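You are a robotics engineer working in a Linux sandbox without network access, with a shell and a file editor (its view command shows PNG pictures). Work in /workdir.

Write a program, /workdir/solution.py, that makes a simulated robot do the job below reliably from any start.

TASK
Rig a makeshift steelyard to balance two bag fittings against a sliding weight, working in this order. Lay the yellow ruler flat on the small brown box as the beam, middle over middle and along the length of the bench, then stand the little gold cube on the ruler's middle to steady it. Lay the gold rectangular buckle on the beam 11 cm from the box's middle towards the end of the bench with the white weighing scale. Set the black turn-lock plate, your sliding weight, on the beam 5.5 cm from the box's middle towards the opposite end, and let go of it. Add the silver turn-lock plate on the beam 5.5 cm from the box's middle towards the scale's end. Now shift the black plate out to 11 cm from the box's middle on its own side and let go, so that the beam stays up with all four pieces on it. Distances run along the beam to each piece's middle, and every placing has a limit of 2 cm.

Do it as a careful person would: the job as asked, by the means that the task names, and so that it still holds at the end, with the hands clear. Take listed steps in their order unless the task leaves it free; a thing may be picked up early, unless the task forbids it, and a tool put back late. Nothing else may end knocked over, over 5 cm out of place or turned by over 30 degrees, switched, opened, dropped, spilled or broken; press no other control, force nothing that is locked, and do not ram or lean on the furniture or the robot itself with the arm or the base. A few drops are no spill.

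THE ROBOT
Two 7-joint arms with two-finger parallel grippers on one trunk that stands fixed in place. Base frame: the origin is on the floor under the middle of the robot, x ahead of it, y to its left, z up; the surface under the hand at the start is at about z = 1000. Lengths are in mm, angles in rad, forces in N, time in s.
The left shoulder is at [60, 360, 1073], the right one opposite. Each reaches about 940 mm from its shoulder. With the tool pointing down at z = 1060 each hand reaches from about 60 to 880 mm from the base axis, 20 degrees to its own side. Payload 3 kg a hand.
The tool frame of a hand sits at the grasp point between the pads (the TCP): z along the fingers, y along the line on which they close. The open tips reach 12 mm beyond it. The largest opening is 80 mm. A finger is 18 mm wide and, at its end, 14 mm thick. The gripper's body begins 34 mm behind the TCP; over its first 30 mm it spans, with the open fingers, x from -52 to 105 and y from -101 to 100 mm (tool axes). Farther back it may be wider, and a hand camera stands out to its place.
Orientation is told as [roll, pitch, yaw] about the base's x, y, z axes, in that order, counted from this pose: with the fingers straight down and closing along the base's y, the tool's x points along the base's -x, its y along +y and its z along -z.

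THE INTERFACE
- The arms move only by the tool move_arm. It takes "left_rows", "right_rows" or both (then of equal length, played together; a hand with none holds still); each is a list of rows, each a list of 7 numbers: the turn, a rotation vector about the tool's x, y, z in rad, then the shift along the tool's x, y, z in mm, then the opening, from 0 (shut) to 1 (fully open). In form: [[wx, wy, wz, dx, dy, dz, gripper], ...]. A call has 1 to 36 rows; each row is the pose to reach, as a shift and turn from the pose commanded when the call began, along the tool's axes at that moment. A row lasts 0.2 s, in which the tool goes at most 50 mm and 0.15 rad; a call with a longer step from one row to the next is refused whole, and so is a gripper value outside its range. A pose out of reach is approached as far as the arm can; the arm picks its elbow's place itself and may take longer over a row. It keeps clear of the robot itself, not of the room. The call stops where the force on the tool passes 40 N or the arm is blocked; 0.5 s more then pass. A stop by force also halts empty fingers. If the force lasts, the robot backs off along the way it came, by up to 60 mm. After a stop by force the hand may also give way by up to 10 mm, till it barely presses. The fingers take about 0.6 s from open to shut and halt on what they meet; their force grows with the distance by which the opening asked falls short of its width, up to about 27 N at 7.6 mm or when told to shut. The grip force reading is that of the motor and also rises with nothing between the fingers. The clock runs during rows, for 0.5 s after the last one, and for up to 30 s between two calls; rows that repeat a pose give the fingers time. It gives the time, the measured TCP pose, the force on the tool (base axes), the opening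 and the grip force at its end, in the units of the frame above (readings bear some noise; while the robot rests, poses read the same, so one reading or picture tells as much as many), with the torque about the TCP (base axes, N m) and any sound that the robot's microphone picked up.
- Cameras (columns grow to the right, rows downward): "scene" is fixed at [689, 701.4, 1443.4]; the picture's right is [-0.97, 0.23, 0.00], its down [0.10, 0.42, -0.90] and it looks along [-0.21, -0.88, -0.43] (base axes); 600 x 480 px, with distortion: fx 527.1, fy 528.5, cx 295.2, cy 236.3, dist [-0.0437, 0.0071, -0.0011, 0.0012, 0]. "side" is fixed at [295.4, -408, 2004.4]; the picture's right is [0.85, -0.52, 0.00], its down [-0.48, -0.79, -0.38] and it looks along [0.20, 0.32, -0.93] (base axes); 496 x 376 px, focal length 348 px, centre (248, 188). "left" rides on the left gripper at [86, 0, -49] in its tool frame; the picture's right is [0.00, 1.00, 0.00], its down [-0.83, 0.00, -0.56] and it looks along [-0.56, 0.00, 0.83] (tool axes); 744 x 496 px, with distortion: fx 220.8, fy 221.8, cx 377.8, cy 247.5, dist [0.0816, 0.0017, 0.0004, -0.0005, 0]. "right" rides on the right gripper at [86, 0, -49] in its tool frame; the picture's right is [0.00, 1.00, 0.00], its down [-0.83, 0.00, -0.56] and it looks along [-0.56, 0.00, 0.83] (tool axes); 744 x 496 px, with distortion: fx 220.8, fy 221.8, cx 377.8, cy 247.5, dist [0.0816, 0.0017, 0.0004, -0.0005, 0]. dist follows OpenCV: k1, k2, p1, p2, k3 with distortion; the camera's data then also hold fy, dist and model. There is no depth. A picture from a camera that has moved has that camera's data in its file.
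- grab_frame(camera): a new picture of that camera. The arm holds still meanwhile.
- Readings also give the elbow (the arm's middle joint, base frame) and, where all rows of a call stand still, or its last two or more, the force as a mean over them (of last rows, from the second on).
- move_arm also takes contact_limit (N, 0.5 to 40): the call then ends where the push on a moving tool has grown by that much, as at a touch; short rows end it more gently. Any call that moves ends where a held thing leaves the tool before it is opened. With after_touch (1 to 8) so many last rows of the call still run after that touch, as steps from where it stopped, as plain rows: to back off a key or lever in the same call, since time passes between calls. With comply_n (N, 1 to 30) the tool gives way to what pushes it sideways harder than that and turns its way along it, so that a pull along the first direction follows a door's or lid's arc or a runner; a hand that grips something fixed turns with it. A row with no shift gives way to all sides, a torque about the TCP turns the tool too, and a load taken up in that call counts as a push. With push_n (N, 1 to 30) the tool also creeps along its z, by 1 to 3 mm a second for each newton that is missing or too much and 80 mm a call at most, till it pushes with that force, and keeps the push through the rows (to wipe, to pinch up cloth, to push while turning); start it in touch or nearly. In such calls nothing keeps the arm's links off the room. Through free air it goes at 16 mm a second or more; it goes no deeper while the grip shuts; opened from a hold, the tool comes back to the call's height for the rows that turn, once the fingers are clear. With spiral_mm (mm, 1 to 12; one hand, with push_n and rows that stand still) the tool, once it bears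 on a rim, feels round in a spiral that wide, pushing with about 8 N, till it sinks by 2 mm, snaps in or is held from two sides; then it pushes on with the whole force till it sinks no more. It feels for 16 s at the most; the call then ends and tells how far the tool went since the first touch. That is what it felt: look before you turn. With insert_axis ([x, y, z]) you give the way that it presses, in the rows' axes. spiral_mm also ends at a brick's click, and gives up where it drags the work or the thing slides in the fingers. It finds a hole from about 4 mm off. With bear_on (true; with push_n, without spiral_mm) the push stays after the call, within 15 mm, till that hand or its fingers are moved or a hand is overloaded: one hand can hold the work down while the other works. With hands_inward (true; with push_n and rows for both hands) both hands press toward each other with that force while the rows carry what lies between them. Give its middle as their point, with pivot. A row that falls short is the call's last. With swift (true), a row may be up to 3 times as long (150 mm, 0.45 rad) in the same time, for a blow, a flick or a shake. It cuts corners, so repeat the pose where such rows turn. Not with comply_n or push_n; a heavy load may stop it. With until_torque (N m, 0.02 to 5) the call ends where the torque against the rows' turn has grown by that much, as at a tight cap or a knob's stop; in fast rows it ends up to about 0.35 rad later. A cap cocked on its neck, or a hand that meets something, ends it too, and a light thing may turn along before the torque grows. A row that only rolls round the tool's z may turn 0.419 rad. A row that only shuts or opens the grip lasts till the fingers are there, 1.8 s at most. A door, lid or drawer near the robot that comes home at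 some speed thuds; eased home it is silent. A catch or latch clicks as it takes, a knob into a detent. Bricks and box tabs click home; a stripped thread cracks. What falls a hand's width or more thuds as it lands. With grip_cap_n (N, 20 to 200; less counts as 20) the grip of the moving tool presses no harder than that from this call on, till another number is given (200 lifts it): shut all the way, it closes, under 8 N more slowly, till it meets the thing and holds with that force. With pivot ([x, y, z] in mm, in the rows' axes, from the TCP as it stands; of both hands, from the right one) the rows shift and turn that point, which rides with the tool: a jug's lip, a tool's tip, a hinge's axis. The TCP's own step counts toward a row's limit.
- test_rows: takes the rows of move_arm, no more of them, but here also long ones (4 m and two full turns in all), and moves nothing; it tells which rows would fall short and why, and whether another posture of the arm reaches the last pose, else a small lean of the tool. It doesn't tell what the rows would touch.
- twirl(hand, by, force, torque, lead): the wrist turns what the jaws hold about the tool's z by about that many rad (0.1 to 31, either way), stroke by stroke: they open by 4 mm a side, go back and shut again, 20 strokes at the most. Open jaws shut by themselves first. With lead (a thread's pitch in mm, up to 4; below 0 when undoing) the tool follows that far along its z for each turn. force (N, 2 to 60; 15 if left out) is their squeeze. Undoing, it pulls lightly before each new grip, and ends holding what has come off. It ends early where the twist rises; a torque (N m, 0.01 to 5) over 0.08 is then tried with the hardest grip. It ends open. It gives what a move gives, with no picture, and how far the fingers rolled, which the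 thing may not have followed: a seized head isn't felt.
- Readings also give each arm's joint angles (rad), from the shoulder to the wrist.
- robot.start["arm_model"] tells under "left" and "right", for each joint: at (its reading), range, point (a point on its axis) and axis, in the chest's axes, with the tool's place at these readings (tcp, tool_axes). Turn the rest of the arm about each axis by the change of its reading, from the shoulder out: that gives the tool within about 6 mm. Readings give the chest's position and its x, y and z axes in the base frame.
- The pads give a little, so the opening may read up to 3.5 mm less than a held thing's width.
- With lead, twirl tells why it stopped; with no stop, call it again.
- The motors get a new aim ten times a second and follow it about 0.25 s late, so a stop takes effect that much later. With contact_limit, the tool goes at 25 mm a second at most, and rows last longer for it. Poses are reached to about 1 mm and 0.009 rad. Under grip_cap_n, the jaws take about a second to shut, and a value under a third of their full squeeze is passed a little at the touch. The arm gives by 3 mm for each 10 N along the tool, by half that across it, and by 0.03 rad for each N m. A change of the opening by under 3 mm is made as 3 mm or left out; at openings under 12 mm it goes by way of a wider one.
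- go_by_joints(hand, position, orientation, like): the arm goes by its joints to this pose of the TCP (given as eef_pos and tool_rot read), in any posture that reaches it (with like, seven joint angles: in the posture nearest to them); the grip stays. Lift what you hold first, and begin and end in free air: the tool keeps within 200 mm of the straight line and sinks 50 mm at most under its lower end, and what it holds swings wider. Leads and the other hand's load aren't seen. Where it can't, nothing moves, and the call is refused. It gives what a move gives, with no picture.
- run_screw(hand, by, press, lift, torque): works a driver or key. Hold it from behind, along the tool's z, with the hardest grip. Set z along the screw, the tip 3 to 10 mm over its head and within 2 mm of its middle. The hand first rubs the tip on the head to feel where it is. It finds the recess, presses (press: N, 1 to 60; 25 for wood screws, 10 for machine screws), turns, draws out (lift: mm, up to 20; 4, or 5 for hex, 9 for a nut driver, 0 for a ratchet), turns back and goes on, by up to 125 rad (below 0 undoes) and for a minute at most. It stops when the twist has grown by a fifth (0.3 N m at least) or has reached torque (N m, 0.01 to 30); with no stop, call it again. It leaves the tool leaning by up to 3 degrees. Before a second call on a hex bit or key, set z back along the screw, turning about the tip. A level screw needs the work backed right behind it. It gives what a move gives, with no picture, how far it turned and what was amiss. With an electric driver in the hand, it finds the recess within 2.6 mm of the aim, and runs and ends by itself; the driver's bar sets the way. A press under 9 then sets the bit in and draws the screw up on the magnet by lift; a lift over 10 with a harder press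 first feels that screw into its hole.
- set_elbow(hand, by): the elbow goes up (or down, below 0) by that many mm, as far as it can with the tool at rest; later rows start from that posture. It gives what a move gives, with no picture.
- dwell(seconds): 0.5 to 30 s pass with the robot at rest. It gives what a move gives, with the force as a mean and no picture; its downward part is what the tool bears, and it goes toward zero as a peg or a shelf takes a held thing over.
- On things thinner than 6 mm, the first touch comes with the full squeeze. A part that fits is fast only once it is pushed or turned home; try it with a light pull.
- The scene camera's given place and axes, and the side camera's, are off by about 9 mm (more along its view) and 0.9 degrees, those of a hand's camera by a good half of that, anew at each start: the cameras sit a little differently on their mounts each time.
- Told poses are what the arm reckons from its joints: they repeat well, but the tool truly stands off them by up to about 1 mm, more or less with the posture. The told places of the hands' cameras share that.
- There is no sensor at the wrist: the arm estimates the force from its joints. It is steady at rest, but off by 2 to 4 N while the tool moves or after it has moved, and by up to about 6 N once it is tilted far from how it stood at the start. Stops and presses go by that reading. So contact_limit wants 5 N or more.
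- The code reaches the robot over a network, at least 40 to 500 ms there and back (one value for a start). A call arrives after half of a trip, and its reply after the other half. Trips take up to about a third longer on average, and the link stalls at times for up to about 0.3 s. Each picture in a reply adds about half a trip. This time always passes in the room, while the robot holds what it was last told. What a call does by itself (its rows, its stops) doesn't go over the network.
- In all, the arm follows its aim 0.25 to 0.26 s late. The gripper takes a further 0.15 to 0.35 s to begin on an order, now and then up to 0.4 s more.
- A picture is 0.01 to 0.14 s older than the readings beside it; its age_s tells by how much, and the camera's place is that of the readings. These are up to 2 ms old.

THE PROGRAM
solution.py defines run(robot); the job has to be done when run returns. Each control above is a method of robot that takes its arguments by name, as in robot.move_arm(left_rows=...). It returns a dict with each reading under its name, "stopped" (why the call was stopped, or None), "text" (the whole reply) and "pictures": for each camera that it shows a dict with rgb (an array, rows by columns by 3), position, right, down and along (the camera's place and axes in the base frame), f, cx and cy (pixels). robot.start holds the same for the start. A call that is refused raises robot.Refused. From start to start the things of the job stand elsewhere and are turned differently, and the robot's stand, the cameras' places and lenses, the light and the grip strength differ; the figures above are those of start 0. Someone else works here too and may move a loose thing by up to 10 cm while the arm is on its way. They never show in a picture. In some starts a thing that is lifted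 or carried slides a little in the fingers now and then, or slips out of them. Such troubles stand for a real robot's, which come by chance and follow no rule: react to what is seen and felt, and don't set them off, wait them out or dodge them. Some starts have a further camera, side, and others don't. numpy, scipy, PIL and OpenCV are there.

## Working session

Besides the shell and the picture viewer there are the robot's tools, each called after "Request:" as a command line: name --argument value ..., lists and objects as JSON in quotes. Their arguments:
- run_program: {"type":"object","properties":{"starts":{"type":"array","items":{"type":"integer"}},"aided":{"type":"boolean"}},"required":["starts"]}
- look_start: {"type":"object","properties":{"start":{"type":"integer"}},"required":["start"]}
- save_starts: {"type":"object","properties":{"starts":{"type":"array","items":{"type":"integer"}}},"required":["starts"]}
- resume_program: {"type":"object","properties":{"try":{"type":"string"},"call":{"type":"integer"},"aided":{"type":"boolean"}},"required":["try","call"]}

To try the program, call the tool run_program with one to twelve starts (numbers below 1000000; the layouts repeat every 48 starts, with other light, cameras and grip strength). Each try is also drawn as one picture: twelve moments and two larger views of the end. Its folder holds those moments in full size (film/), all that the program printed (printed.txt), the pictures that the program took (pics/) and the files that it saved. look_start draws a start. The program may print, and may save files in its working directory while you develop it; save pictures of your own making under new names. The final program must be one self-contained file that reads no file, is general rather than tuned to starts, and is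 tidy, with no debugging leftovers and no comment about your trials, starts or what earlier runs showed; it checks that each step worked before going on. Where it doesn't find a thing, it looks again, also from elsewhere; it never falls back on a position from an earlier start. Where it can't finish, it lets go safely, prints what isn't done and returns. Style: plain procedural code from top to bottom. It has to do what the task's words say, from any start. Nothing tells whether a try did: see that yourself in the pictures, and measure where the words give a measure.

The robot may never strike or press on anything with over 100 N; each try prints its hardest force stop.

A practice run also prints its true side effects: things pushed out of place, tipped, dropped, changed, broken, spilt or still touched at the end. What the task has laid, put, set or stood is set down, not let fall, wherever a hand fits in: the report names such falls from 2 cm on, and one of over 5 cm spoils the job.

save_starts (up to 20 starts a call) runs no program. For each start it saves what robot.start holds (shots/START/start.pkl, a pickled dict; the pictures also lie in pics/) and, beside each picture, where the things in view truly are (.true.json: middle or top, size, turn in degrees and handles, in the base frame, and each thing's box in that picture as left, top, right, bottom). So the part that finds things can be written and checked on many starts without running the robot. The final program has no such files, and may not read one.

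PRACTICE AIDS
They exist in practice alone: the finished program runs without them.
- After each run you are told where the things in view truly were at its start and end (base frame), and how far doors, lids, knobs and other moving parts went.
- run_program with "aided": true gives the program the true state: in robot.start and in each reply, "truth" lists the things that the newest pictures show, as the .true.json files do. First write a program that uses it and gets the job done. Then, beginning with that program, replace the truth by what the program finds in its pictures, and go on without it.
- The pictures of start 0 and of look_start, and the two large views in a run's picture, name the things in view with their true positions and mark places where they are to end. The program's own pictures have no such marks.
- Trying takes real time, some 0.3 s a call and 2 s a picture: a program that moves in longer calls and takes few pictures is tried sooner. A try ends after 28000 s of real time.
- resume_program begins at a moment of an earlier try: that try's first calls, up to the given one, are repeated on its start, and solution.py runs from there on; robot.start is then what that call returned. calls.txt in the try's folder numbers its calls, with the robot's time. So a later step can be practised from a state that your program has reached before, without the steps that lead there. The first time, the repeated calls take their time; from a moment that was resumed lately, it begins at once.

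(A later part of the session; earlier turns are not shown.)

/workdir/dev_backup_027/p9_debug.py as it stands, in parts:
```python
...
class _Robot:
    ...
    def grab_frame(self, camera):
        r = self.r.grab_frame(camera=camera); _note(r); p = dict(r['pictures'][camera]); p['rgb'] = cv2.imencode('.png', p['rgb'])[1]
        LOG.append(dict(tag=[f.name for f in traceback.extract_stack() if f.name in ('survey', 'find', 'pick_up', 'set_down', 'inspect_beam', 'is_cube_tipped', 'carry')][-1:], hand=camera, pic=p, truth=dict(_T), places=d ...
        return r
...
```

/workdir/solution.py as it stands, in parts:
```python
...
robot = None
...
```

```bash
cd /workdir && cat dev/p5_job.py
```

```text
# ---------------------------------------------------------------- looking

def look(hand):
    """A view from a hand's camera. Open fingers also tell how that camera sits on its mount."""
    picture = robot.grab_frame(camera=hand)["pictures"][hand]
    origin, axes, opening = reading(hand, "eef_pos"), measured_axes(hand), float(reading(hand, "width"))
    mounts = state["mounts"][hand]
    if not mounts or opening > FULL_OPENING - 1 and len(mounts) < 4:
        mounts.append(calibrate(picture, origin, axes))
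    _, offset, turn = best_first(mounts)[0]
    view = view_of(picture, origin + axes @ offset, axes @ turn)
    own_blocks = np.array(finger_blocks(opening) + [HAND_BLOCKS[0]]) + [[-1.5, -1.5, -1.5], [1.5, 1.5, -1]]
    view = with_solids(view, [(origin, axes, own_blocks)])
    if hand not in state["cast"]:
        state["cast"][hand] = cast_of(view)
    return dict(view, colours=colours_of(view) - state["cast"][hand])


def look_at(point, yaw, height):
    """A view of a point with the tool at this yaw and height over it, by a hand that gets there; or None."""
    for hand in sorted(HANDS, key=lambda hand: hand != state["hand"]):
        wanted = np.r_[point[:3] - 25 * heading(yaw) + [0, 0, height], yaw, 0]
        wanted[2] = max(wanted[2], safe_height(wanted) + 20)
        pose = within_wrist_range(hand, within_reach(hand, wanted))
        if pose is None or OUTWARD[hand] * pose[1] < -220:
            continue
        if np.linalg.norm(pose[:3] - wanted[:3]) < 40 or OUTWARD[hand] * pose[1] >= 0:
            bring(hand, pose)
            return look(hand)
    return None


def locate(view, name, near, radius, fallen=False):
    """Note a thing's place if a view shows it near a point. Gives its fit, or 0."""
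    found = sightings(view, name, near, radius, fallen) if view else []
    if not found:
        return 0
    fit, place = found[0]
    if name in places and not place[4]:
        place[3] = nearest_angle(place[3], places[name][3], QUARTER if name == "cube" else np.pi)
    places[name] = place
    return fit


def middle_of(view):
    """The point of the bench at the middle of a view."""
    return view["origin"] + view["axes"][:, 2] * (BENCH_TOP - view["origin"][2]) / view["axes"][2, 2]


def find(name, near):
    """Look for a thing from one side after another, first around a point and then all over the bench."""
    front = state["along"] - QUARTER
    around = [(near[:2], turn, 200) for turn in (0, 1.3, -1.3, 2.4, -2.4)]
    all_over = [((x, y), 0, 230) for y in (-450, -150, 150, 400) for x in (500, 750)]
    for point, turn, height in around + all_over:
        point = np.r_[point, BENCH_TOP]
        if locate(look_at(point, front + turn, height), name, point, 280, True):
            rough = places[name]
            side = nearest_angle(rough[3] + QUARTER, front, np.pi) if name == "ruler" else front + turn
            if locate(look_at(rough, side, 150 if name == "ruler" else 120), name, rough, 130, True):
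                return
    raise Stuck(f"the {name} was not found")


def survey():
    """Map the bench, and find the box, the ruler and the four pieces."""
    views = []
    for hand, lookout in itertools.product(HANDS, LOOKOUTS):
        bring(hand, mirrored(hand, lookout))
        views.append(look(hand))
    map_bench(views)
    for name in SIZE:
        found = best_first((fit - np.linalg.norm(place[:3] - view["origin"]) / 1500, place)
                           for view in views for fit, place in sightings(view, name, middle_of(view), 330))
        if found:
            places[name] = found[0][1]
        else:
            find(name, places.get("box", middle_of(views[-1])))
        if name == "box":
            map_ends(views)
    tell_plates_apart(views)


def check_place(hand, name, slack):
    """Look at a thing from where the hand is, and note its place. Tells "there", "moved" or "hidden"."""
    view, before = look(hand), places[name]
    old_fit, seen = fit_in_place(view, name)
    fit = locate(view, name, before, 130)
    if not fit:
        return "moved" if seen > 0.55 and old_fit < 0.2 else "hidden"
    moved = places[name] - before
    lengthwise = moved[:3] @ heading(before[3])
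    if name == "ruler" and (abs(lengthwise) < 20 or fit < old_fit + 0.05):
        # Seen along its length, the ruler's ends tell less than they did from the side.
        moved[:3] -= lengthwise * heading(before[3])
    places[name] = before + moved
    return "there" if np.linalg.norm(moved[:3]) < slack and abs(np.sin(moved[3])) < 0.2 else "moved"


def has_gone(hand, name):
    """Whether a thing is no longer between a hand's open fingers."""
    if name == "ruler":
        return check_place(hand, name, 8) == "moved"
    fit, seen = fit_in_place(look(hand), name)
    return fit < 0.15 and seen > 0.5


def is_cube_tipped():
    """Whether the cube's top has no letter. It is looked at from two sides, as it may glare."""
    strongest = 0
    for turn in (-0.6, 0.6):
        view = look_at(places["cube"], state["along"] - QUARTER + turn, 120)
        if locate(view, "cube", places["cube"], 30):
            strongest = max(strongest, marking(view, "cube"))
    return 0 < strongest < LEAST_MARKING


def inspect_beam():
    """Look at the box from the front, and note where it is and what lies on it."""
    view = look_at(shifted(places["box"], [0, 0, SIZE["box"][2]]), state["along"] - QUARTER, 85)
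    expected = ["box"] + [name for name in SIZE if is_raised(places[name])]
    for name in [name for name in expected if not locate(view, name, places[name], 60)]:
        find(name, places[name])


# ---------------------------------------------------------------- carrying

def is_held(grip):
    width = reading(grip["hand"], "width")
    return not has_slipped() and (abs(width - grip["width"]) < 3 if grip["width"] else width > 3)


def close_on(grip):
    """Shut the fingers on a thing, and note what the hand then holds. Tells whether it holds it."""
    set_fingers(grip["hand"], max(0, (grip["width"] or 0) - 5))
    if is_held(grip):
        pose = np.r_[grip["offset"] * heading(grip["turn"]) + [0, 0, grip["height"]], grip["turn"], grip["lean"]]
        state["held"] = dict(grip, skin=(skin([block_of(grip["name"])]) - pose[:3]) @ tool_axes(pose))
    return is_held(grip)


def pick_up(grip, just_seen):
    """Bring a hand to a thing and take hold of it. Tells whether the fingers closed on it.

    The thing is looked at from above and again between the fingers. If a search has just confirmed
    its place, a poor view does not end the attempt, and the fingers' width decides.
    """
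    name, hand = grip["name"], grip["hand"]
    if not bring(hand, way_out(grip, pose_for(grip, places[name]))[-1], grip["opening"]):
        return False
    place = places[name]
    if check_place(hand, name, 15) == "there":
        place = places[name]
    elif not just_seen:
        return False
    if grip_cost(grip, place, obstacles(places, name), 2) == np.inf:
        return False
    pose, *back = way_out(grip, pose_for(grip, place))
    # For a flat thing the finger tips feel for the surface, but they must not press on the beam.
    feels = not grip["lift"] and (name == "ruler" or not is_raised(place))
    way = back[::-1] + [shifted(pose, [0, 0, 3 if feels else 0.5])]
    down = follow(hand, way[:1], 10) and feel_along(hand, way, 5)
    if down and feels:
        feel_along(hand, [shifted(pose, [0, 0, -5])], 1)
        down = state["aim"][hand][2] < pose[2] + 2.5
    if down and (just_seen or not has_gone(hand, name)):
        places[name] = place
        if close_on(dict(grip, height=grip["height"] + max(0.5, state["aim"][hand][2] - pose[2]))):
            return True
    set_fingers(hand, grip["opening"])
    follow(hand, back, 12)
    return False


def hand_over(taker):
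    """Hold the ruler upright in front of the box, and take it from its other side with the other hand."""
    giver = state["held"]
    middle = np.array([min(places["box"][0] - 150, 520), 0, BENCH_TOP + 205])
    level, upright = {}, {}
    for grip, distance in ((giver, giver["height"]), (taker, TIP - 6)):
        hand = grip["hand"]
        point = middle + [0, OUTWARD[hand] * distance, -grip["offset"]]
        upright[hand] = np.r_[point, OUTWARD[hand] * QUARTER, QUARTER + grip["lean"]]
        level[hand] = np.r_[point + [0, OUTWARD[hand] * 110, 0], OUTWARD[hand] * QUARTER, grip["lean"]]
    one, other = giver["hand"], taker["hand"]
    state["opening"][other] = taker["opening"]
    if (travel(one, level[one], giver) and follow(one, [upright[one]], 20) and is_held(giver)
            and travel(other, level[other]) and follow(other, [backed_off(upright[other], 50)], 20)
            and feel_along(other, [upright[other]], 5) and close_on(taker)):
        one, other = other, one
    if not has_slipped():
        set_fingers(other, FULL_OPENING)
        if state["aim"][other][4] > 1:
            follow(other, [backed_off(upright[other], 50), level[other]], 20)
        park(other)
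        follow(one, [level[one]], 20)


def set_down(goal):
    """Carry the thing in the hand to a place and let go of it there. Tells whether that worked."""
    held = state["held"]
    name, hand = held["name"], held["hand"]
    if not is_held(held) or pose_for(held, goal) is None:
        return False
    pose, *back = way_up(held, pose_for(held, goal))
    via = None
    if is_raised(goal) and is_raised(places[name]):
        back = back[:1]
    elif is_raised(goal):
        across = heading(state["along"] + QUARTER)
        via = pose[:3] + across * (100 if (state["aim"][hand] - pose)[:3] @ across > -40 else -100)
    if not travel(hand, back[-1], held, via) or not is_held(held):
        return False
    feel_along(hand, back[::-1] + [shifted(pose, [0, 0, 1.2])], 3)
    places[name] = shifted(goal, state["aim"][hand][:3] - pose[:3])
    if not is_held(held):
        return False
    on_box = name == "ruler" and is_raised(goal)
    if state["aim"][hand][2] > pose[2] + 8 or on_box and check_place(hand, "box", 12) == "moved":
        follow(hand, back, 12)
        return False
    set_fingers(hand, held["opening"])
    state["held"], places[name] = None, goal
    follow(hand, way_out(held, pose)[1:], 10)
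    return True


def note_miss(grip):
    """Make a grip that did not work cost more from now on."""
    state["misses"].append((grip["name"], grip["hand"], grip["turn"]))


def may_need_turning(name):
    """Whether a thing has fallen, so that another face may be up, and is still worth turning over."""
    return name in state["fallen"] and state["turnovers"] < 12


def carry(grip, goal, just_seen):
    """Move a thing to a place; where that fails, put it back or find where it fell. Tells whether it was taken."""
    name, hand = grip["name"], grip["hand"]
    if not pick_up(grip, just_seen):
        print(f"The {name} was not picked up; looking for it again.")
        return False
    origin, taker = places[name], None
    if name == "ruler" and may_need_turning(name) and 0 < marking(look(hand), name) < LEAST_MARKING:
        taker, goal = plan_hand_over(grip) or (None, goal)
    up = way_up(grip, state["aim"][hand])[1:]
    follow(hand, up[:1] if is_raised(goal) and is_raised(origin) else up, 12)
    if taker and is_held(grip):
        state["turnovers"] += 1
        hand_over(taker)
    held = state["held"]
    if set_down(goal):
        if is_raised(goal) and (not taker or held["hand"] != hand):
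            state["fallen"].discard(name)
        elif goal[4]:
            find(name, goal)
            state["turnovers"] += 1
            places[name] = turned(places[name], (-1) ** state["turnovers"])    # a zigzag brings every face up
    elif set_down(origin * [1, 1, 1, 1, 0, 0]):
        print(f"The {name} could not be placed and was put back.")
        note_miss(held)
        unwind(held["hand"])
    elif is_held(held):
        raise Stuck(f"the {name} could not be set down")
    else:
        print(f"The {name} fell from the fingers; looking for it.")
        near = state["aim"][held["hand"]]
        state["held"], places[name] = None, np.r_[near[:2], BENCH_TOP, origin[3], 0, 0]
        state["fallen"].add(name)
        set_fingers(held["hand"], held["opening"])
        follow(held["hand"], way_out(held, near)[1:], 12)
        find(name, near)
    return True


def let_go():
    """Lower what is still held until it rests on something, and open the fingers."""
    held = state["held"]
    if held:
        hand, pose = held["hand"], state["aim"][held["hand"]]
        feel_along(hand, [np.r_[pose[:2], BENCH_TOP + held["height"], pose[3:]]], 3)
        set_fingers(hand, held["opening"])
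        follow(hand, way_out(held, state["aim"][hand])[1:], 10)


# ---------------------------------------------------------------- the job

def is_in_place(name, distance):
    goal = goal_places(name, distance, places)[0][0]
    along, across, up = (places[name][:3] - goal[:3]) @ turn_z(state["along"])
    square = name != "ruler" or abs(nearest_angle(places[name][3] - goal[3], 0, np.pi)) < 0.08
    return (abs(along) < 11 and abs(across) < 9 and abs(up) < 5 and square and not places[name][4:].any()
            and name not in state["fallen"])


def open_steps():
    """The steps still to do. The black plate's first place only counts till the silver plate is on."""
    if not is_in_place(*STEPS[0]):
        return list(STEPS)
    steps = STEPS[:3] + STEPS[4:] if is_in_place(*STEPS[4]) else STEPS
    return [step for step in steps if not is_in_place(*step)]


def next_carry(name, distance):
    """The carry that serves a step. Before the ruler is laid, pieces that it would shut in are moved."""
    if name == "ruler":
        shuts_in = False
        for piece, piece_distance in STEPS[4:0:-1]:
            grip, goal, is_stop = plan_carry(piece, piece_distance, False)
            if is_stop and grip:
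                return grip, goal
            shuts_in = shuts_in or (not grip and is_raised(places[name]))
        return carry_or_detour(name, grips_of(name), goal_places(name, distance, places), places, shuts_in)[:2]
    if name == "cube" and may_need_turning(name) and is_cube_tipped():
        grip, goal, _ = plan_roll()
        if grip:
            return grip, goal
    return plan_carry(name, distance, True)[:2]


def rig_steelyard():
    """Carry one thing after another, each time for the first step that the last look showed as not done."""
    survey()
    just_seen, shut_in = None, set()
    for _ in range(50):
        steps = open_steps()
        if not steps:
            return
        grip, goal = next_carry(*steps[0])
        name = grip["name"] if grip else steps[0][0]
        before = places[name]
        if grip and carry(grip, goal, name == just_seen):
            just_seen = None
            inspect_beam()
        elif grip or name != just_seen:
            find(name, places[name])
            just_seen = name if np.linalg.norm(places[name][:3] - before[:3]) < 8 else None
            if grip and just_seen:
                note_miss(grip)
        elif name in PIECES and name not in shut_in:
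            # The steelyard has to come down and be rigged anew, as after a fall of the ruler.
            shut_in.add(name)
            state["fallen"].add("ruler")
        else:
            raise Stuck(f"neither hand can get at the {name}")
    raise Stuck("too many carries went wrong")


def run(the_robot):
    global robot
    robot = the_robot
    places.clear()
    state.update(reply=robot.start, aim={}, axes={}, opening=dict.fromkeys(HANDS, FULL_OPENING), hand="left",
                 mounts={hand: [] for hand in HANDS}, cast={}, along=QUARTER, ends=[],
                 held=None, fallen=set(), misses=[], turnovers=0)
    for hand in HANDS:
        reset_aim(hand)
    try:
        rig_steelyard()
        print("Done: the beam is up with all four pieces in their places.")
    except (Stuck, robot.Refused) as reason:
        let_go()
        steps = open_steps() if len(places) == len(SIZE) else STEPS
        undone = ", ".join(f"{name} at {distance} mm" for name, distance in steps)
        print(f"Not finished, as {reason}. Not done: {undone}.")
    for hand in HANDS:
        park(hand)
```

```bash
cd /workdir && ls runs/031_start4460 runs/031_start4460/pics | head -80; sed -n 55,110p runs/031_start4460/calls.txt | cut -c1-260; cat runs/031_start4460/printed.txt | head -40
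```

```text
runs/031_start4460:
calls.txt
film
film.png
pics
printed.txt
solution.py

runs/031_start4460/pics:
000_left.json
000_left.png
000_right.json
000_right.png
000_scene.json
000_scene.png
000_side.json
000_side.png
004_left.json
004_left.png
006_left.json
006_left.png
009_left.json
009_left.png
011_left.json
011_left.png
015_right.json
015_right.png
018_right.json
018_right.png
020_right.json
020_right.png
023_right.json
023_right.png
026_right.json
026_right.png
029_right.json
029_right.png
040_right.json
040_right.png
043_right.json
043_right.png
049_right.json
049_right.png
055_right.json
055_right.png
060_right.json
060_right.png
062_right.json
062_right.png
066_right.json
066_right.png
075_right.json
075_right.png
079_left.json
079_left.png
088_left.json
088_left.png
093_left.json
093_left.png
095_left.json
095_left.png
098_left.json
098_left.png
100_left.json
100_left.png
103_left.json
103_left.png
105_left.json
105_left.png
107_left.json
107_left.png
110_left.json
110_left.png
126_left.json
126_left.png
129_left.json
129_left.png
132_left.json
132_left.png
141_left.json
55 144.7 s move_arm
56 146.9 s move_arm
57 148.1 s move_arm
58 149.8 s move_arm
59 151.8 s move_arm
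60 151.9 s grab_frame
61 158.9 s move_arm
62 164.6 s move_arm
63 164.6 s grab_frame
64 166.5 s move_arm
65 167.6 s move_arm
66 167.8 s test_rows
67 168.9 s move_arm
68 172.3 s move_arm
69 174.6 s move_arm
70 176.2 s move_arm
71 176.3 s grab_frame
72 177.4 s move_arm
73 179.0 s move_arm
74 180.6 s move_arm
75 180.7 s grab_frame
76 186.1 s move_arm
77 186.1 s grab_frame
78 189.2 s move_arm
79 189.3 s grab_frame
80 196.8 s move_arm
81 196.9 s grab_frame
82 200.5 s move_arm
83 200.5 s grab_frame
84 206.0 s move_arm
85 206.1 s grab_frame
86 209.6 s move_arm
87 209.6 s grab_frame
88 218.9 s move_arm
89 218.9 s grab_frame
90 221.0 s move_arm
91 224.4 s move_arm
92 226.4 s move_arm
93 228.0 s move_arm
94 229.0 s move_arm
95 230.8 s move_arm
96 237.7 s move_arm
97 239.7 s move_arm
98 242.7 s move_arm
99 244.1 s move_arm
100 245.9 s move_arm
101 253.2 s move_arm
102 254.7 s move_arm
103 254.8 s grab_frame
104 262.0 s move_arm
105 262.1 s grab_frame
106 264.2 s move_arm
107 266.6 s move_arm
108 266.7 s grab_frame
109 268.2 s move_arm
110 269.2 s move_arm
The buckle was not picked up; looking for it again.
The buckle was not picked up; looking for it again.
Not finished, as row 1 steps farther than a row can; nothing moved. Not done: black plate at -110 mm.
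```

```bash
cd /workdir && cat dev/p9_debug.py dev/dbg.sh dev/ed.py dev/p8_test.py; cat dev/p2_vision.py
```

```text
# ================================================================ DEV ONLY
import pickle, time, traceback
LOG, _T, J = [], {}, []
def _say(*a): print('%6.1f' % state['reply']['time'], *a, file=open('dbg.txt', 'a'))
def _note(r):
    m = {'ruler': 'ruler', 'small brown box': 'box', 'letter die': 'cube', 'buckle': 'buckle'}; pl = iter(PLATES)
    for t in r.get("truth") or []:
        n = m.get(t['name']) or (next(pl) if t['name'] == 'turn-lock plate' else None)
        if n: _T[n] = np.array([*t['centre'][:2], t['foot_top_z'][0], np.radians(t['yaw']), t['tilt'], t['centre'][2]])
def _p(n):
    if n not in places: return n + ' ?'
    p = places[n]; s = '%s (%d %d %d y%d' % (n, *p[:3].round(), np.degrees(p[3])) + (' p%d r%d)' % tuple(np.degrees(p[4:])) if p[4:].any() else ')')
    if n in _T:
        t = _T[n]; e = p[:3] - t[:3]; a = np.degrees(nearest_angle(p[3] - t[3], 0, QUARTER if n == 'cube' else np.pi))
        s += ' err %d %d %d a%d' % (*e.round(), round(a)) + (' TILT %d' % t[4] if t[4] > 2 else '') + (' BIG' if np.abs(e).max() > 6 or abs(a) > 8 else '')
    return s
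class _Robot:
    def __init__(self, r): self.r, self.start, self.Refused = r, r.start, r.Refused
    def move_arm(self, **k):
        r = self.r.move_arm(**k); _note(r); h = 'left' if 'left_rows' in k else 'right'; J.append((r['time'], h, r[h + '_joint angles']))
        for l in r['text'].split('\n'):
            if 'out of reach' in l: _say('   REACH', l[:5], l[55:170])
        if r['stopped'] and not k.get('contact_limit') or 'left the tool' in (r['stopped'] or ''): _say('   STOP', r['stopped'][:90])
        return r
    def go_by_joints(self, **k):
        _say('   UNWIND', k['hand'], reading(k['hand'], 'joint angles'), measured_pose(k['hand']).round(2))
        try: r = self.r.go_by_joints(**k)
        except self.r.Refused as e: _say('   UNWIND refused', e); raise
        _say('   UNWIND ->', r['stopped'], r[k['hand'] + '_joint angles']); return r
    def test_rows(self, **k): return self.r.test_rows(**k)
    def grab_frame(self, camera):
        r = self.r.grab_frame(camera=camera); _note(r); p = dict(r['pictures'][camera]); p['rgb'] = cv2.imencode('.png', p['rgb'])[1]
        LOG.append(dict(tag=[f.name for f in traceback.extract_stack() if f.name in ('survey', 'find', 'pick_up', 'set_down', 'inspect_beam', 'is_cube_tipped', 'carry')][-1:], hand=camera, pic=p, truth=dict(_T), places=dict(places), pose=measured_pose(camera), axes=measured_axes(camera), width=float(reading(camera, 'width')), time=state['reply']['time']))
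        return r
def _wrap(fname, after, before=None):
    f = globals()[fname]
    def g(*a, **k):
        if before: before(*a, **k)
        t0 = time.time(); r = f(*a, **k); state['dt'] = time.time() - t0
        if after: after(r, *a, **k)
        return r
    globals()[fname] = g
def _g(g): return '%s %s turn %d lean %d off %d lift %d' % (g['name'], g['hand'], np.degrees(g['turn']), round(np.degrees(g['lean'])), g['offset'], g['lift'])
_wrap('sightings', lambda r, *a, **k: state.update(fit=r[0][0] if r else 0))
_wrap('survey', lambda r: _say('survey %.0fs' % state['dt'], '; '.join(map(_p, SIZE)), 'along %.1f' % np.degrees(state['along']), [round(w[1] - places['box'][1] - 200 * np.sign(w[1])) for w, _ in state['ends']], state['scale side'], [np.round([m[0] for m in ms], 2) for ms in state['mounts'].values()]))
_wrap('locate', lambda r, v, n, *a, **k: _say('     #%d see' % (len(LOG) - 1), _p(n) if r else n + ' NONE', 'fit %.2f' % state['fit'], '%.1fs' % state['dt']))
_wrap('check_place', lambda r, h, n, s: r != 'moved' or _say('   check False', n, r))
_wrap('has_gone', lambda r, h, n: r and _say('   check False gone', _p(n)))
_wrap('find', None, lambda n, near: _say('  FIND', n, near[:3].round(), 'true', _T.get(n, np.zeros(6))[[0,1,2,4]].round().astype(int)))
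_wrap('next_carry', lambda r, n, d: _say('PLAN %.0fs' % state['dt'], n, d, '->', _g(r[0]) if r[0] else None, r[1][:4].round(1) if r[0] else ''))
_wrap('pick_up', lambda r, g, j: _say('  pick', r, 'w %.1f' % reading(g['hand'], 'width'), 'h %.1f' % (state['held']['height'] - g['height']) if r else '', _p(g['name'])))
_wrap('set_down', lambda r, goal: _say('  set', r))
_wrap('set_fingers', None, lambda h, o: state['held'] and _say('   release', _p(state['held']['name']), 'ruler tilt', _T.get('ruler', [0] * 5)[4]))
_wrap('travel', lambda r, h, goal, *a, **k: r or _say('   TRAVEL SHORT', h, measured_pose(h).round(2), goal.round(2)))
_wrap('marking', lambda r, v, n: _say('     mark', n, '%.4f' % r))
_wrap('is_cube_tipped', lambda r: _say('  FACE tipped', r, _p('cube')))
_wrap('hand_over', lambda r, t: _say('  HANDOVER', state['held']['hand'], _T['ruler'].round(1)))
_wrap('has_drifted', lambda r, h: _say('   DRIFT', r, h, (measured_pose(h) - state['aim'][h]).round(2)))
np.set_printoptions(suppress=True)
_run = run
def run(r):
    try: _run(_Robot(r))
    finally:
        _say('END', '; '.join(map(_p, SIZE)))
        pickle.dump(dict(log=LOG, joints=J, state={k: v for k, v in state.items() if k not in ('reply', 'held')}), open('log2.pkl', 'wb'))
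#!/bin/sh
# usage: dbg.sh run  -> anomalies
for d in runs/$1_start*; do echo "== $d"; grep -E "BIG|REACH|UNWIND|DRIFT|FIND|STOP|SHORT|False|NONE|FACE|HANDOVER" $d/dbg.txt | grep -v -E "see box NONE|set False|END" | sed -e 's/stopped in row [0-9]* //' -e 's/; the commanded.*//' -e 's/  */ /g' -e 's/fit 0.00.*//' | awk '/survey/{n=split($0,a,";"); s=""; for(i=1;i<=n;i++) if (a[i]~/BIG/) s=s substr(a[i],1,70); print "  survey:", substr(s,1,200); next} /left the tool/{sl=1; print $1,"SLIP"; next} /SHORT/&&sl{next} {if ($0~/FIND/) sl=0; print substr($0,1,130)}'; done
def sub(f,a,b):
    f='/workdir/dev/'+f; s=open(f).read(); assert s.count(a)==1,(f,a,s.count(a)); open(f,'w').write(s.replace(a,b))
def cut(f,a,b,new):
    f='/workdir/dev/'+f; s=open(f).read(); i=s.index(a); j=s.index(b,i) if b else len(s); open(f,'w').write(s[:i]+new+s[j:])

# test: turn the ruler over and roll the cube first, then let the program put them right
_survey0 = survey
def survey():
    _survey0()
    for _ in range(3):
        grip, goal, _ = plan_roll()
        if not grip or not carry(grip, goal, False): find("cube", places["cube"])
        elif goal[4]: break
    places["cube"] = turned(places["cube"], int(places["box"][0] + places["ruler"][1]) % 4)
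    state["fallen"] |= {"ruler", "cube"}
    _mark = globals()["marking"]
    def fake(view, name):
        r = _mark(view, name)
        if name == "ruler": globals()["marking"] = _mark; state["again"] = True; return 0.001
        return r
    globals()["marking"] = fake
_open0 = open_steps
def open_steps():
    if state.get("again") and "ruler" not in state["fallen"]:
        state["again"] = False; state["fallen"].add("ruler")
    return _open0()
# ---------------------------------------------------------------- seeing

def view_of(picture, origin, axes):
    """A picture freed of its lens's distortion, with the place and axes of its camera."""
    lens = np.array([[picture["f"], 0, picture["cx"]], [0, picture.get("fy", picture["f"]), picture["cy"]], [0, 0, 1]])
    rows, columns = picture["rgb"].shape[:2]
    source = cv2.initUndistortRectifyMap(lens, np.array(picture.get("dist", [0.0] * 5)), None, lens,
                                         (columns, rows), cv2.CV_32FC2)[0]
    rgb = cv2.remap(picture["rgb"], source, None, cv2.INTER_CUBIC, borderMode=cv2.BORDER_REPLICATE)
    inside = cv2.inRange(source, (3, 3), (columns - 4, rows - 4)) > 0
    return {"rgb": rgb.astype(np.float32), "lens": lens, "origin": origin, "axes": axes,
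            "depth": np.where(inside, 5000, 0).astype(np.float32), "edges": {}}


def at_points(view, image, points):
    """An image's values where some points show in a view, and the points' depths."""
    spots = (points - view["origin"]) @ view["axes"] @ view["lens"].T
    depth = np.maximum(spots[..., 2], 1)
    column, row = (np.clip(spots[..., i] / depth, 0, image.shape[1 - i] - 1).round().astype(int) for i in (0, 1))
    return image[row, column], depth


def in_sight(view, points):
    nearest, depth = at_points(view, view["depth"], points)
    return nearest > depth - 2


def with_solids(view, solids):
    """The view, knowing how far it sees past some solids, each an origin, axes and blocks."""
    rows, columns = view["depth"].shape
    column, row = np.meshgrid(np.arange(0.5, columns, 2), np.arange(0.5, rows, 2))
    rays = np.tensordot(view["axes"] @ np.linalg.inv(view["lens"]), [column, row, np.ones_like(row)], 1)
    depth = np.full(row.shape, 5000, np.float32)
    for origin, axes, blocks in solids:
        eye, local = (view["origin"] - origin) @ axes, np.tensordot(axes.T, rays, 1).astype(np.float32) + 1e-9
        for low, high in blocks:
            one, other = (np.float32(corner - eye)[:, None, None] / local for corner in (low, high))
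            enter, leave = np.minimum(one, other).max(0), np.maximum(one, other).min(0)
            depth = np.where((enter > 0) & (enter < leave), np.minimum(depth, enter), depth)
    depth = cv2.resize(depth, (columns, rows), interpolation=cv2.INTER_NEAREST)
    return dict(view, depth=np.minimum(view["depth"], depth))


def colours_of(view):
    """Each pixel's yellowness and redness."""
    red, green, blue = np.log(cv2.GaussianBlur(view["rgb"], (0, 0), 1) + 8).transpose(2, 0, 1)
    return np.dstack([2 * green - red - blue, red - green])


def cast_of(view):
    """A camera's colour cast, going by the hand's own white fingers."""
    grey, fingers = view["rgb"].mean(2), (view["depth"] > 0) & (view["depth"] < 100)
    return np.median(colours_of(view)[fingers & (grey >= np.percentile(grey[fingers], 70))], 0)


def tinted(view, name):
    """The pixels that may show a thing. Gold may also glare."""
    glaring = (view["rgb"][..., 0] > 240) & (name in ("cube", "buckle"))
    return np.uint8((cv2.inRange(view["colours"], *TINT[name]) > 0) | glaring)


def edge_field(view, blur):
    """Each pixel's edge as a vector of twice its angle, about 1 long on the ridge of a clear edge."""
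    if blur not in view["edges"]:
        smooth = cv2.GaussianBlur(view["rgb"], (0, 0), blur)
        dx, dy = (cv2.Sobel(smooth, -1, *order, scale=blur / 8) for order in ((1, 0), (0, 1)))
        xx, yy, xy = (cv2.transform(a * b, np.ones((1, 3))) for a, b in ((dx, dx), (dy, dy), (dx, dy)))
        reach = 2 * int(blur + 1) + 1
        ridge = cv2.dilate(xx + yy, np.ones((reach, reach), np.uint8)) + 20
        view["edges"][blur] = np.dstack([(yy - xx) / ridge, -2 * xy / ridge])
    return view["edges"][blur]


def edge_model(blocks, count):
    """Points along the edges of some blocks, and for each edge its direction, the normals of the two
    faces that meet there, its weight, and whether it also shows as a crease between those faces."""
    edges = []
    for (low, high), axis, *sides in itertools.product(np.array(blocks, float), range(3), (-1, 1), (-1, 1)):
        size = high - low
        along, one, other = np.roll(np.eye(3), -axis, 0) * np.c_[[1, *sides]]
        parts = (np.arange(count)[:, None] + 0.5) / count - 0.5
        if size[axis] > 7:
            edges.append((low + size * (0.5 + parts * along + (one + other) / 2), along, one, other,
                          min(size[axis], 60), size.min() > 20))
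    return [np.array(column, np.float32) for column in zip(*edges)]


def edge_match(view, model, trials, blur):
    """How well a model's edges lie on the picture's at each trial place, and the share of them in sight."""
    points, ways, one, other, weights, creases = model
    turns = axes_of(trials)
    eye = np.einsum("nij,ni->nj", turns, view["origin"] - trials[:, :3]).astype(np.float32)
    first, second = (eye @ normals.T > (points[:, 0] * normals).sum(1) for normals in (one, other))
    weights = weights * ((first ^ second) | (first & second & (creases > 0)))
    lens = (view["lens"] @ view["axes"].T @ turns).astype(np.float32)
    spot = lens @ points.reshape(-1, 3).T - lens @ eye[:, :, None]
    depth = np.maximum(spot[:, 2], 3)
    u, v = spot[:, 0] / depth, spot[:, 1] / depth
    seen = (cv2.remap(view["depth"], u, v, cv2.INTER_NEAREST) > depth - 2).reshape(-1, *points.shape[:2])
    field = cv2.remap(edge_field(view, blur), u, v, cv2.INTER_LINEAR).reshape(*seen.shape, 2)
    field = (seen[:, :, None].astype(np.float32) @ field)[:, :, 0]
    way, middle = lens @ ways.T, slice(points.shape[1] // 2, None, points.shape[1])
    du, dv = (way[:, i] * spot[:, 2, middle] - spot[:, i, middle] * way[:, 2] for i in (0, 1))
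    agreement = (field[..., 0] * (du * du - dv * dv) + field[..., 1] * 2 * du * dv) / (du * du + dv * dv + 1e-6)
    share = seen.mean(2)
    support = np.sqrt(np.maximum(agreement, 0) / points.shape[1] * share)
    share = (weights * share).sum(1) / weights.sum(1)
    return ((weights * support).sum(1) / weights.sum(1) / (0.7 * share + 0.3)) ** 2, share


NUDGES = np.vstack([np.zeros(6), np.random.RandomState(0).uniform(-1, 1, (100, 6)),
                    np.kron(np.linspace(-2.5, 2.5, 12)[:, None], np.eye(6))])


def refine(view, model, place, spread, blurs):
    """Nudge a place, by less and less, till the model fits best. Gives the place, fit and share in sight."""
    for blur in blurs:
        nudges = NUDGES * spread
        trials = place + np.c_[nudges[:, :3] @ turn_z(place[3]).T, nudges[:, 3:]]
        fit, seen = edge_match(view, model, trials, blur)
        best = np.argmax(fit)
        place, spread = trials[best], np.multiply(spread, 0.65)
    return place, fit[best], seen[best]


def calibrate(picture, tool_origin, tool_turn):
    """Where a hand's camera truly sits in the tool's frame, going by the open pads, and how well they fit."""
    origin = (picture["position"] - tool_origin) @ tool_turn
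    axes = tool_turn.T @ np.array([picture[key] for key in ("right", "down", "along")]).T
    view, model = view_of(dict(picture, rgb=np.minimum(picture["rgb"], 100)), origin, axes), edge_model(PADS, 12)
    rough = refine(view, model, np.zeros(6), [12, 12, 12, 0, 0, 0], (6, 6, 3, 3))[0]
    pads, fit, _ = refine(view, model, rough, [3, 3, 3, 0.02, 0, 0], (3, 2, 2, 1, 1, 1, 1))
    return fit, (origin - pads[:3]) @ axes_of(pads), axes_of(pads).T @ axes


def rests_of(name, fallen):
    """How a thing may lie, as its height over the bench and its pitch."""
    top = SIZE["box"][2]
    if name == "box":
        return [(0, 0)]
    if name == "ruler":
        slopes = np.radians([3, 6, 10, 14, 18, 23, 28] if fallen else [])
        return [(0, 0), (top, 0)] + [(SIZE[name][0] / 2 * np.sin(slope), slope) for slope in slopes]
    return [(0, 0), (top, 0), (top + SIZE["ruler"][2], 0)]


def is_borne(name, points):
    """Whether there is a known surface under each of some points."""
    borne = on_map("top", points) & (points[:, 2] < BENCH_TOP + 30)
    for other in {"box", "ruler"} & places.keys() - {name}:
        above = points[:, 2] - places[other][2] - SIZE[other][2]
        borne |= (distance_to(points, places[other], SIZE[other]) < 6) & (np.abs(above) < 2)
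    if name in PIECES and "ruler" in places:
        borne &= distance_to(points + [0, 0, 1.5], places["ruler"], SIZE["ruler"]) > 0
    return borne


def trial_places(view, name, near, radius, step, fallen):
    """The places around a point, in every turn, at which the picture has a thing's colour."""
    length, width, height = SIZE[name]
    ticks = np.arange(-radius, radius + 1, step)
    around = np.stack(np.meshgrid(ticks, ticks, [0]), -1).squeeze()
    coloured = np.float32(tinted(view, name) * (view["depth"] > 0))
    patch, least = (int(width / step) | 1, 0.05) if name == "buckle" else (5, 0.1)    # the buckle is an open frame
    trials = []
    for level, pitch in rests_of(name, fallen):
        points = around + [near[0], near[1], BENCH_TOP + level]
        share = cv2.blur(at_points(view, coloured, points + [0, 0, height / 2])[0], (patch, patch))
        points = points[(share > least) & (np.linalg.norm(around, axis=2) <= radius)]
        points = points[on_map("top", points) if pitch else is_borne(name, points)]
        period = 2 * np.pi if pitch else QUARTER if length == width else np.pi
        for yaw in np.linspace(0, period, int(period * length / 2 / step) + 2)[1:]:
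            trials.append(np.c_[points, np.tile([yaw, pitch, 0], (len(points), 1))])
    return np.vstack(trials)


def on_faces(view, image, name, place):
    """An image's values on those parts of a thing that nothing else hides."""
    points = skin(shape_of(name) + [[1, 1, 0], [-1, -1, 0]], SIZE[name][1] / 10) @ axes_of(place).T + place[:3]
    return at_points(view, image, points[in_sight(view, points)])[0]


def past_others(view, name):
    """The view, knowing what the other things hide."""
    return with_solids(view, [(place[:3], axes_of(place), shape_of(other) + [[-2, -2, 0], [2, 2, 0]])
                              for other, place in places.items() if other != name])


def sightings(view, name, near, radius, fallen=False):
    """Where a thing shows in a view, within a radius of a point, as (fit, place), the best first."""
    length, width, _ = SIZE[name]
    view = past_others(view, name)
    step = (2.5 if radius < 300 else 3.5) if name in PIECES else 5
    per_mm = view["lens"][0, 0] / min(np.linalg.norm(near[:3] - view["origin"]), 250)
    blur = float(np.clip(round(0.6 * step * per_mm), 1.3, 5))
    trials = trial_places(view, name, near, radius, step, fallen)
    rough, fine = edge_model(shape_of(name), 5), edge_model(shape_of(name), 16)
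    fits = np.zeros(len(trials))
    for first in range(0, len(trials), 2000):
        fits[first:first + 2000] = edge_match(view, rough, trials[first:first + 2000], blur)[0]
    starts = [places[name]] if name in places else []
    while len(starts) < 14 and fits.max(initial=0) > 0.1:
        starts.append(trials[np.argmax(fits)])
        fits[np.linalg.norm((trials[:, :3] - starts[-1][:3]) * [1, 1, 3], axis=1) < width / 3] = 0
    others = [place[:3] for other, place in places.items() if other != name and {name, other} <= set(PIECES)]
    found = []
    for start in starts:
        sloping = name == "ruler" and start[4] != 0
        spread = [max(step, length / 20), step, 5 * sloping, 3 * step / length, 0.04 * sloping, 0]
        blurs = (blur, min(blur, 2)) * (1 + sloping) + (1.3, 0.8, 0.8, 0.8)
        place, fit, seen = refine(view, fine, start, spread, blurs)
        fit -= 0.08 * sloping
        if fit > LEAST_FIT and seen > 0.55 and all(np.linalg.norm(place[:3] - point) > 18 for point in others):
            tint = on_faces(view, tinted(view, name), name, place)
            if tint.sum() > 0.15 * len(tint):
                found.append((fit, place))
    return best_first(found)


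def best_first(entries):
    return sorted(entries, key=lambda entry: -entry[0])


def fit_in_place(view, name):
    """How well a thing fits a view where it was last seen, and the share of it in sight."""
    return refine(past_others(view, name), edge_model(shape_of(name), 16), places[name],
                  [2, 2, 0, 0.01, 0, 0], (3, 2, 1.3, 0.8))[1:]


def marking(view, name):
    """How strongly thin dark strokes show on a thing's top; 0 where the view does not show it well."""
    (length, width, height), place = SIZE[name], places[name]
    ticks = [np.arange(-0.365 * size, 0.365 * size, 0.5) for size in (length, width)]
    points = np.stack(np.meshgrid(*ticks, [height]), -1).squeeze() @ axes_of(place).T + place[:3]
    eye = view["origin"] - points
    clear = in_sight(past_others(view, name), points) & (eye[..., 2] > 0.4 * np.linalg.norm(eye, axis=2))
    clear = cv2.erode(np.uint8(clear), np.ones((15, 15)))[4:-4, 4:-4] > 0
    shade = np.log(at_points(view, cv2.GaussianBlur(view["rgb"].sum(2), (0, 0), 0.7), points)[0] + 24)
    strokes = cv2.morphologyEx(cv2.GaussianBlur(shade, (0, 0), 0.8), cv2.MORPH_BLACKHAT, np.ones((7, 7)))
    return strokes[4:-4, 4:-4][clear].std() if clear.sum() > 300 else 0


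def tell_plates_apart(views):
    """Swap the two plates' names if the one taken for black has the lighter shadows."""
    shades = []
    for name in PLATES:
        greys = [on_faces(past_others(view, name), view["rgb"].mean(2), name, places[name]) for view in views]
        shades.append(np.median([np.percentile(grey, 10) for grey in greys if len(grey) > 300] or [128]))
    if shades[0] > shades[1]:
        places["black plate"], places["silver plate"] = places["silver plate"], places["black plate"]


def map_cells():
    x, y = np.meshgrid(np.arange(MAP_SHAPE[0]), np.arange(MAP_SHAPE[1]), indexing="ij")
    return np.dstack([MAP_CORNER + MAP_STEP * np.dstack([x, y]), np.full(MAP_SHAPE, BENCH_TOP)])


def on_map(kind, points):
    cells = np.clip((points[:, :2] - MAP_CORNER) / MAP_STEP, 0, np.subtract(MAP_SHAPE, 1)).round().astype(int)
    return state[kind][cells[:, 0], cells[:, 1]] > 0


def seen_in(views, name):
    """The cells of the map at which any of some views shows a colour."""
    cells = map_cells()
    shown = [at_points(view, tinted(view, name), cells)[0] & in_sight(view, cells) for view in views]
    return np.uint8(np.any(shown, 0))


def map_bench(views):
    """Note where the bench's top is, where it is bare, and how its front edge runs."""
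    count, labels = cv2.connectedComponents(cv2.morphologyEx(seen_in(views, "bench"), cv2.MORPH_OPEN, np.ones((5, 5))))
    if count < 2:
        raise Stuck("the bench was not found")
    bare = np.uint8(labels == 1 + np.argmax(np.bincount(labels.ravel())[1:]))
    state["bare"] = cv2.morphologyEx(bare, cv2.MORPH_CLOSE, np.ones((5, 5)))
    top = cv2.fillConvexPoly(bare.copy(), cv2.convexHull(cv2.findNonZero(bare)), 1)
    state["top"] = cv2.dilate(top, np.ones((7, 7)))
    columns = np.flatnonzero(top.sum(0) > 0.5 * top.sum(0).max())
    edge = map_cells()[top.argmax(0)[columns], columns, :2]
    dx, dy, *state["front"] = cv2.fitLine(np.float32(edge), cv2.DIST_L1, 0, 0.01, 0.001).ravel()
    state["along"] = float(nearest_angle(np.arctan2(dy, dx), QUARTER, np.pi))


def map_ends(views):
    """Wall off what stands at the bench's two ends, and note at which of them the white scale is."""
    turn = turn_z(state["along"])
    front = np.r_[state["front"], BENCH_TOP]
    front += turn[:, 0] * ((places["box"][:3] - front) @ turn[:, 0])
    along, across, _ = ((map_cells() - front) @ turn).transpose(2, 0, 1)
    outlines = cv2.findContours(state["bare"], cv2.RETR_EXTERNAL, cv2.CHAIN_APPROX_SIMPLE)[0]
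    taken = ((cv2.drawContours(state["bare"].copy(), outlines, -1, 1, cv2.FILLED) == 0)
             & np.any([in_sight(view, map_cells()) for view in views], 0)
             & (np.abs(along) > 220) & (-370 < across) & (across < -120))
    disc = cv2.getStructuringElement(cv2.MORPH_ELLIPSE, (17, 17))
    taken = cv2.morphologyEx(np.uint8(taken), cv2.MORPH_OPEN, disc) > 0
    white, whiteness = seen_in(views, "scale"), {}
    for side in (1, -1):
        distance = (side * along)[taken & (side * along > 0)].min(initial=1000)
        wall = np.r_[front + turn @ [side * (distance + 200), -250, 0], state["along"], 0, 0]
        state["ends"].append((wall, (400, 500, 195)))
        state["top"][side * along > distance] = 0
        whiteness[side] = white[taken & (side * along > 0) & (side * along < distance + 150)].sum()
    state["scale side"] = max(whiteness, key=whiteness.get)
```

```bash
cd /workdir && cp solution.py dev/final_031.py && cat > dev/stub.py <<'EOF'
def run(robot):
    r = robot.grab_frame(camera="scene")
    for h in ("left","right"):
        print(h, r[h+"_eef_pos"], r[h+"_tool_rot"], r[h+"_width"], r[h+"_force"], r[h+"_elbow"])
    seen=set()
    for cam in ("scene","side","left"):
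        try: r = robot.grab_frame(camera=cam)
        except Exception as e: continue
        for t in r.get("truth") or []:
            k=(t["name"],tuple(round(x) for x in t["centre"]))
            if k not in seen and t["name"] in ("ruler","buckle","small brown box","letter die"):
                seen.add(k); print(t["name"], t["centre"], t["yaw"], t["tilt"])
EOF
cp dev/stub.py solution.py
```

```text
(no output)
```

Request:
resume_program --try "031_start4460" --call 89 --aided true

```text
start 4460: the program crashed; ended at 219 s after 1 calls; force stops 0; side effects: none; picture: runs/032_start4460/film.png
truly, at the start (base frame, mm): ruler middle [756.0, -226.0, 1001.0], turned -90.0 degrees; small brown box middle [670.0, 0.0, 1035.0], turned -90.0 degrees; letter die middle [716.0, -139.0, 1011.0], turned -52.0 degrees; buckle middle [743.0, 169.0, 1002.0], turned -97.0 degrees; turn-lock plate middle [590.0, 250.0, 1008.0], turned -90.0 degrees; turn-lock plate middle [510.0, 10.0, 1008.0], turned -90.0 degrees; counting scale tare key middle [553.0, 538.0, 1050.0], slid to -0.0 (shut 0.0, open 2.0); sample key middle [553.0, 566.0, 1050.0], slid to -0.0 (shut 0.0, open 2.0)
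truly, at the end (base frame, mm): ruler middle [668.0, -4.0, 1071.0], turned -90.0 degrees; small brown box middle [670.0, 0.0, 1035.0], turned -90.0 degrees; letter die middle [668.0, 0.0, 1084.0], turned 180.0 degrees; buckle middle [702.0, 133.0, 1002.0], turned -86.0 degrees; turn-lock plate middle [590.0, 250.0, 1008.0], turned -90.0 degrees; turn-lock plate middle [510.0, 10.0, 1008.0], turned -90.0 degrees; parcel tape roll middle [620.0, -750.0, 1072.0], turned 91.0 degrees; parcel tape roll middle [620.0, -750.0, 1024.0], turned 37.0 degrees
truly, parts that move: counting scale tare key slides from 0 (shut) to 2 (open) mm: -0 at the start, -0 to -0 on the way, -0 at the end; sample key slides from 0 (shut) to 2 (open) mm: -0 at the start, -0 to -0 on the way, -0 at the end; counting scale pan slides from -2 (shut) to 12 (open) mm: 0.5 at the start, 0.5 to 0.5 on the way, 0.5 at the end
Traceback (most recent call last):
  File "solution.py", line 4, in run
    print(h, r[h+"_eef_pos"], r[h+"_tool_rot"], r[h+"_width"], r[h+"_force"], r[h+"_elbow"])
             ~^^^^^^^^^^^^^^
KeyError: 'left_eef_pos'
```

Request:
resume_program --try "031_start4460" --call 95 --aided true

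```text
start 4460: the program crashed; ended at 231 s after 1 calls; force stops 0; side effects: buckle gold is still touched; picture: runs/033_start4460/film.png
truly, at the start (base frame, mm): ruler middle [756.0, -226.0, 1001.0], turned -90.0 degrees; small brown box middle [670.0, 0.0, 1035.0], turned -90.0 degrees; letter die middle [716.0, -139.0, 1011.0], turned -52.0 degrees; buckle middle [743.0, 169.0, 1002.0], turned -97.0 degrees; turn-lock plate middle [590.0, 250.0, 1008.0], turned -90.0 degrees; turn-lock plate middle [510.0, 10.0, 1008.0], turned -90.0 degrees; counting scale tare key middle [553.0, 538.0, 1050.0], slid to -0.0 (shut 0.0, open 2.0); sample key middle [553.0, 566.0, 1050.0], slid to -0.0 (shut 0.0, open 2.0)
truly, at the end (base frame, mm): ruler middle [668.0, -4.0, 1071.0], turned -90.0 degrees; small brown box middle [670.0, 0.0, 1035.0], turned -90.0 degrees; letter die middle [668.0, 0.0, 1084.0], turned 180.0 degrees; buckle middle [698.0, 144.0, 1057.0], turned -85.0 degrees; turn-lock plate middle [590.0, 250.0, 1008.0], turned -90.0 degrees; turn-lock plate middle [510.0, 10.0, 1008.0], turned -90.0 degrees; parcel tape roll middle [620.0, -750.0, 1072.0], turned 91.0 degrees; parcel tape roll middle [620.0, -750.0, 1024.0], turned 37.0 degrees
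truly, parts that move: counting scale tare key slides from 0 (shut) to 2 (open) mm: -0 at the start, -0 to -0 on the way, -0 at the end; sample key slides from 0 (shut) to 2 (open) mm: -0 at the start, -0 to -0 on the way, -0 at the end
Traceback (most recent call last):
  File "solution.py", line 4, in run
    print(h, r[h+"_eef_pos"], r[h+"_tool_rot"], r[h+"_width"], r[h+"_force"], r[h+"_elbow"])
             ~^^^^^^^^^^^^^^
KeyError: 'left_eef_pos'
```

```bash
cd /workdir && cat > dev/stub.py <<'EOF'
def run(robot):
    r = robot.start
    for h in ("left","right"):
        print(h, r[h+"_eef_pos"], r[h+"_tool_rot"], r[h+"_width"], r[h+"_force"], r[h+"_elbow"], r[h+"_joint angles"])
    print(r["stopped"])
    robot.grab_frame(camera="left")
    robot.grab_frame(camera="scene")
EOF
cp dev/stub.py solution.py
```

```text
(no output)
```

Request:
resume_program --try "031_start4460" --call 96

```text
start 4460: the program ran to its end; ended at 238 s after 2 calls; force stops 0; side effects: buckle gold is still touched; picture: runs/034_start4460/film.png
truly, at the start (base frame, mm): ruler middle [756.0, -226.0, 1001.0], turned -90.0 degrees; small brown box middle [670.0, 0.0, 1035.0], turned -90.0 degrees; letter die middle [716.0, -139.0, 1011.0], turned -52.0 degrees; buckle middle [743.0, 169.0, 1002.0], turned -97.0 degrees; turn-lock plate middle [590.0, 250.0, 1008.0], turned -90.0 degrees; turn-lock plate middle [510.0, 10.0, 1008.0], turned -90.0 degrees; counting scale tare key middle [553.0, 538.0, 1050.0], slid to -0.0 (shut 0.0, open 2.0); sample key middle [553.0, 566.0, 1050.0], slid to -0.0 (shut 0.0, open 2.0)
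truly, at the end (base frame, mm): ruler middle [663.0, -2.0, 1071.0], turned -84.0 degrees; small brown box middle [670.0, 0.0, 1035.0], turned -90.0 degrees; letter die middle [663.0, 2.0, 1084.0], turned -174.0 degrees; buckle middle [765.0, 113.0, 1056.0], turned 95.0 degrees; turn-lock plate middle [590.0, 250.0, 1008.0], turned -90.0 degrees; turn-lock plate middle [510.0, 10.0, 1008.0], turned -90.0 degrees; parcel tape roll middle [620.0, -750.0, 1072.0], turned 91.0 degrees; parcel tape roll middle [620.0, -750.0, 1024.0], turned 37.0 degrees; order sheet middle [970.0, -270.0, 1000.0], its own corners [[892.0, -435.0, 1000.0], [1099.0, -398.0, 1000.0], [1048.0, -106.0, 1000.0], [841.0, -142.0, 1000.0]], 100% lying open
truly, parts that move: counting scale tare key slides from 0 (shut) to 2 (open) mm: -0 at the start, -0 to -0 on the way, -0 at the end; sample key slides from 0 (shut) to 2 (open) mm: -0 at the start, -0 to -0 on the way, -0 at the end
left [757.3, 112.5, 1068.6] [-0.007, 0.435, -3.048] 44.1 [0.5, 2.4, -1.6] [258.0, 309.2, 1328.1] [0.148, 0.426, 0.262, 1.625, -0.449, 0.757, -2.405]
right [400.6, -521.3, 1300.0] [-0.002, 0.002, 0.005] 79.8 [0.4, 3.4, -0.1] [-47.1, -427.0, 1374.0] [0.262, -0.609, -0.461, 1.984, -0.262, 1.712, -0.166]
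None
```

Request:
resume_program --try "031_start4460" --call 98

```text
start 4460: the program ran to its end; ended at 243 s after 2 calls; force stops 0; side effects: buckle gold is still touched; picture: runs/035_start4460/film.png
truly, at the start (base frame, mm): ruler middle [756.0, -226.0, 1001.0], turned -90.0 degrees; small brown box middle [670.0, 0.0, 1035.0], turned -90.0 degrees; letter die middle [716.0, -139.0, 1011.0], turned -52.0 degrees; buckle middle [743.0, 169.0, 1002.0], turned -97.0 degrees; turn-lock plate middle [590.0, 250.0, 1008.0], turned -90.0 degrees; turn-lock plate middle [510.0, 10.0, 1008.0], turned -90.0 degrees; counting scale tare key middle [553.0, 538.0, 1050.0], slid to -0.0 (shut 0.0, open 2.0); sample key middle [553.0, 566.0, 1050.0], slid to -0.0 (shut 0.0, open 2.0)
truly, at the end (base frame, mm): ruler middle [663.0, -2.0, 1071.0], turned -84.0 degrees; small brown box middle [670.0, 0.0, 1035.0], turned -90.0 degrees; letter die middle [663.0, 2.0, 1084.0], turned -174.0 degrees; buckle middle [667.0, 111.0, 1076.0], turned 89.0 degrees; turn-lock plate middle [590.0, 250.0, 1008.0], turned -90.0 degrees; turn-lock plate middle [510.0, 10.0, 1008.0], turned -90.0 degrees; parcel tape roll middle [620.0, -750.0, 1072.0], turned 91.0 degrees; parcel tape roll middle [620.0, -750.0, 1024.0], turned 37.0 degrees
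truly, parts that move: counting scale tare key slides from 0 (shut) to 2 (open) mm: -0 at the start, -0 to -0 on the way, -0 at the end; sample key slides from 0 (shut) to 2 (open) mm: -0 at the start, -0 to -0 on the way, -0 at the end
left [659.3, 111.2, 1089.6] [-0.002, 0.433, 3.136] 44.1 [-0.9, 1.4, -0.8] [173.0, 323.2, 1377.1] [0.086, 0.124, 0.342, 2.0, -0.353, 0.653, -2.489]
right [400.5, -521.3, 1300.0] [-0.002, 0.002, 0.005] 79.8 [0.4, 2.3, -0.2] [-47.1, -427.0, 1374.0] [0.262, -0.609, -0.461, 1.984, -0.262, 1.712, -0.166]
None
```

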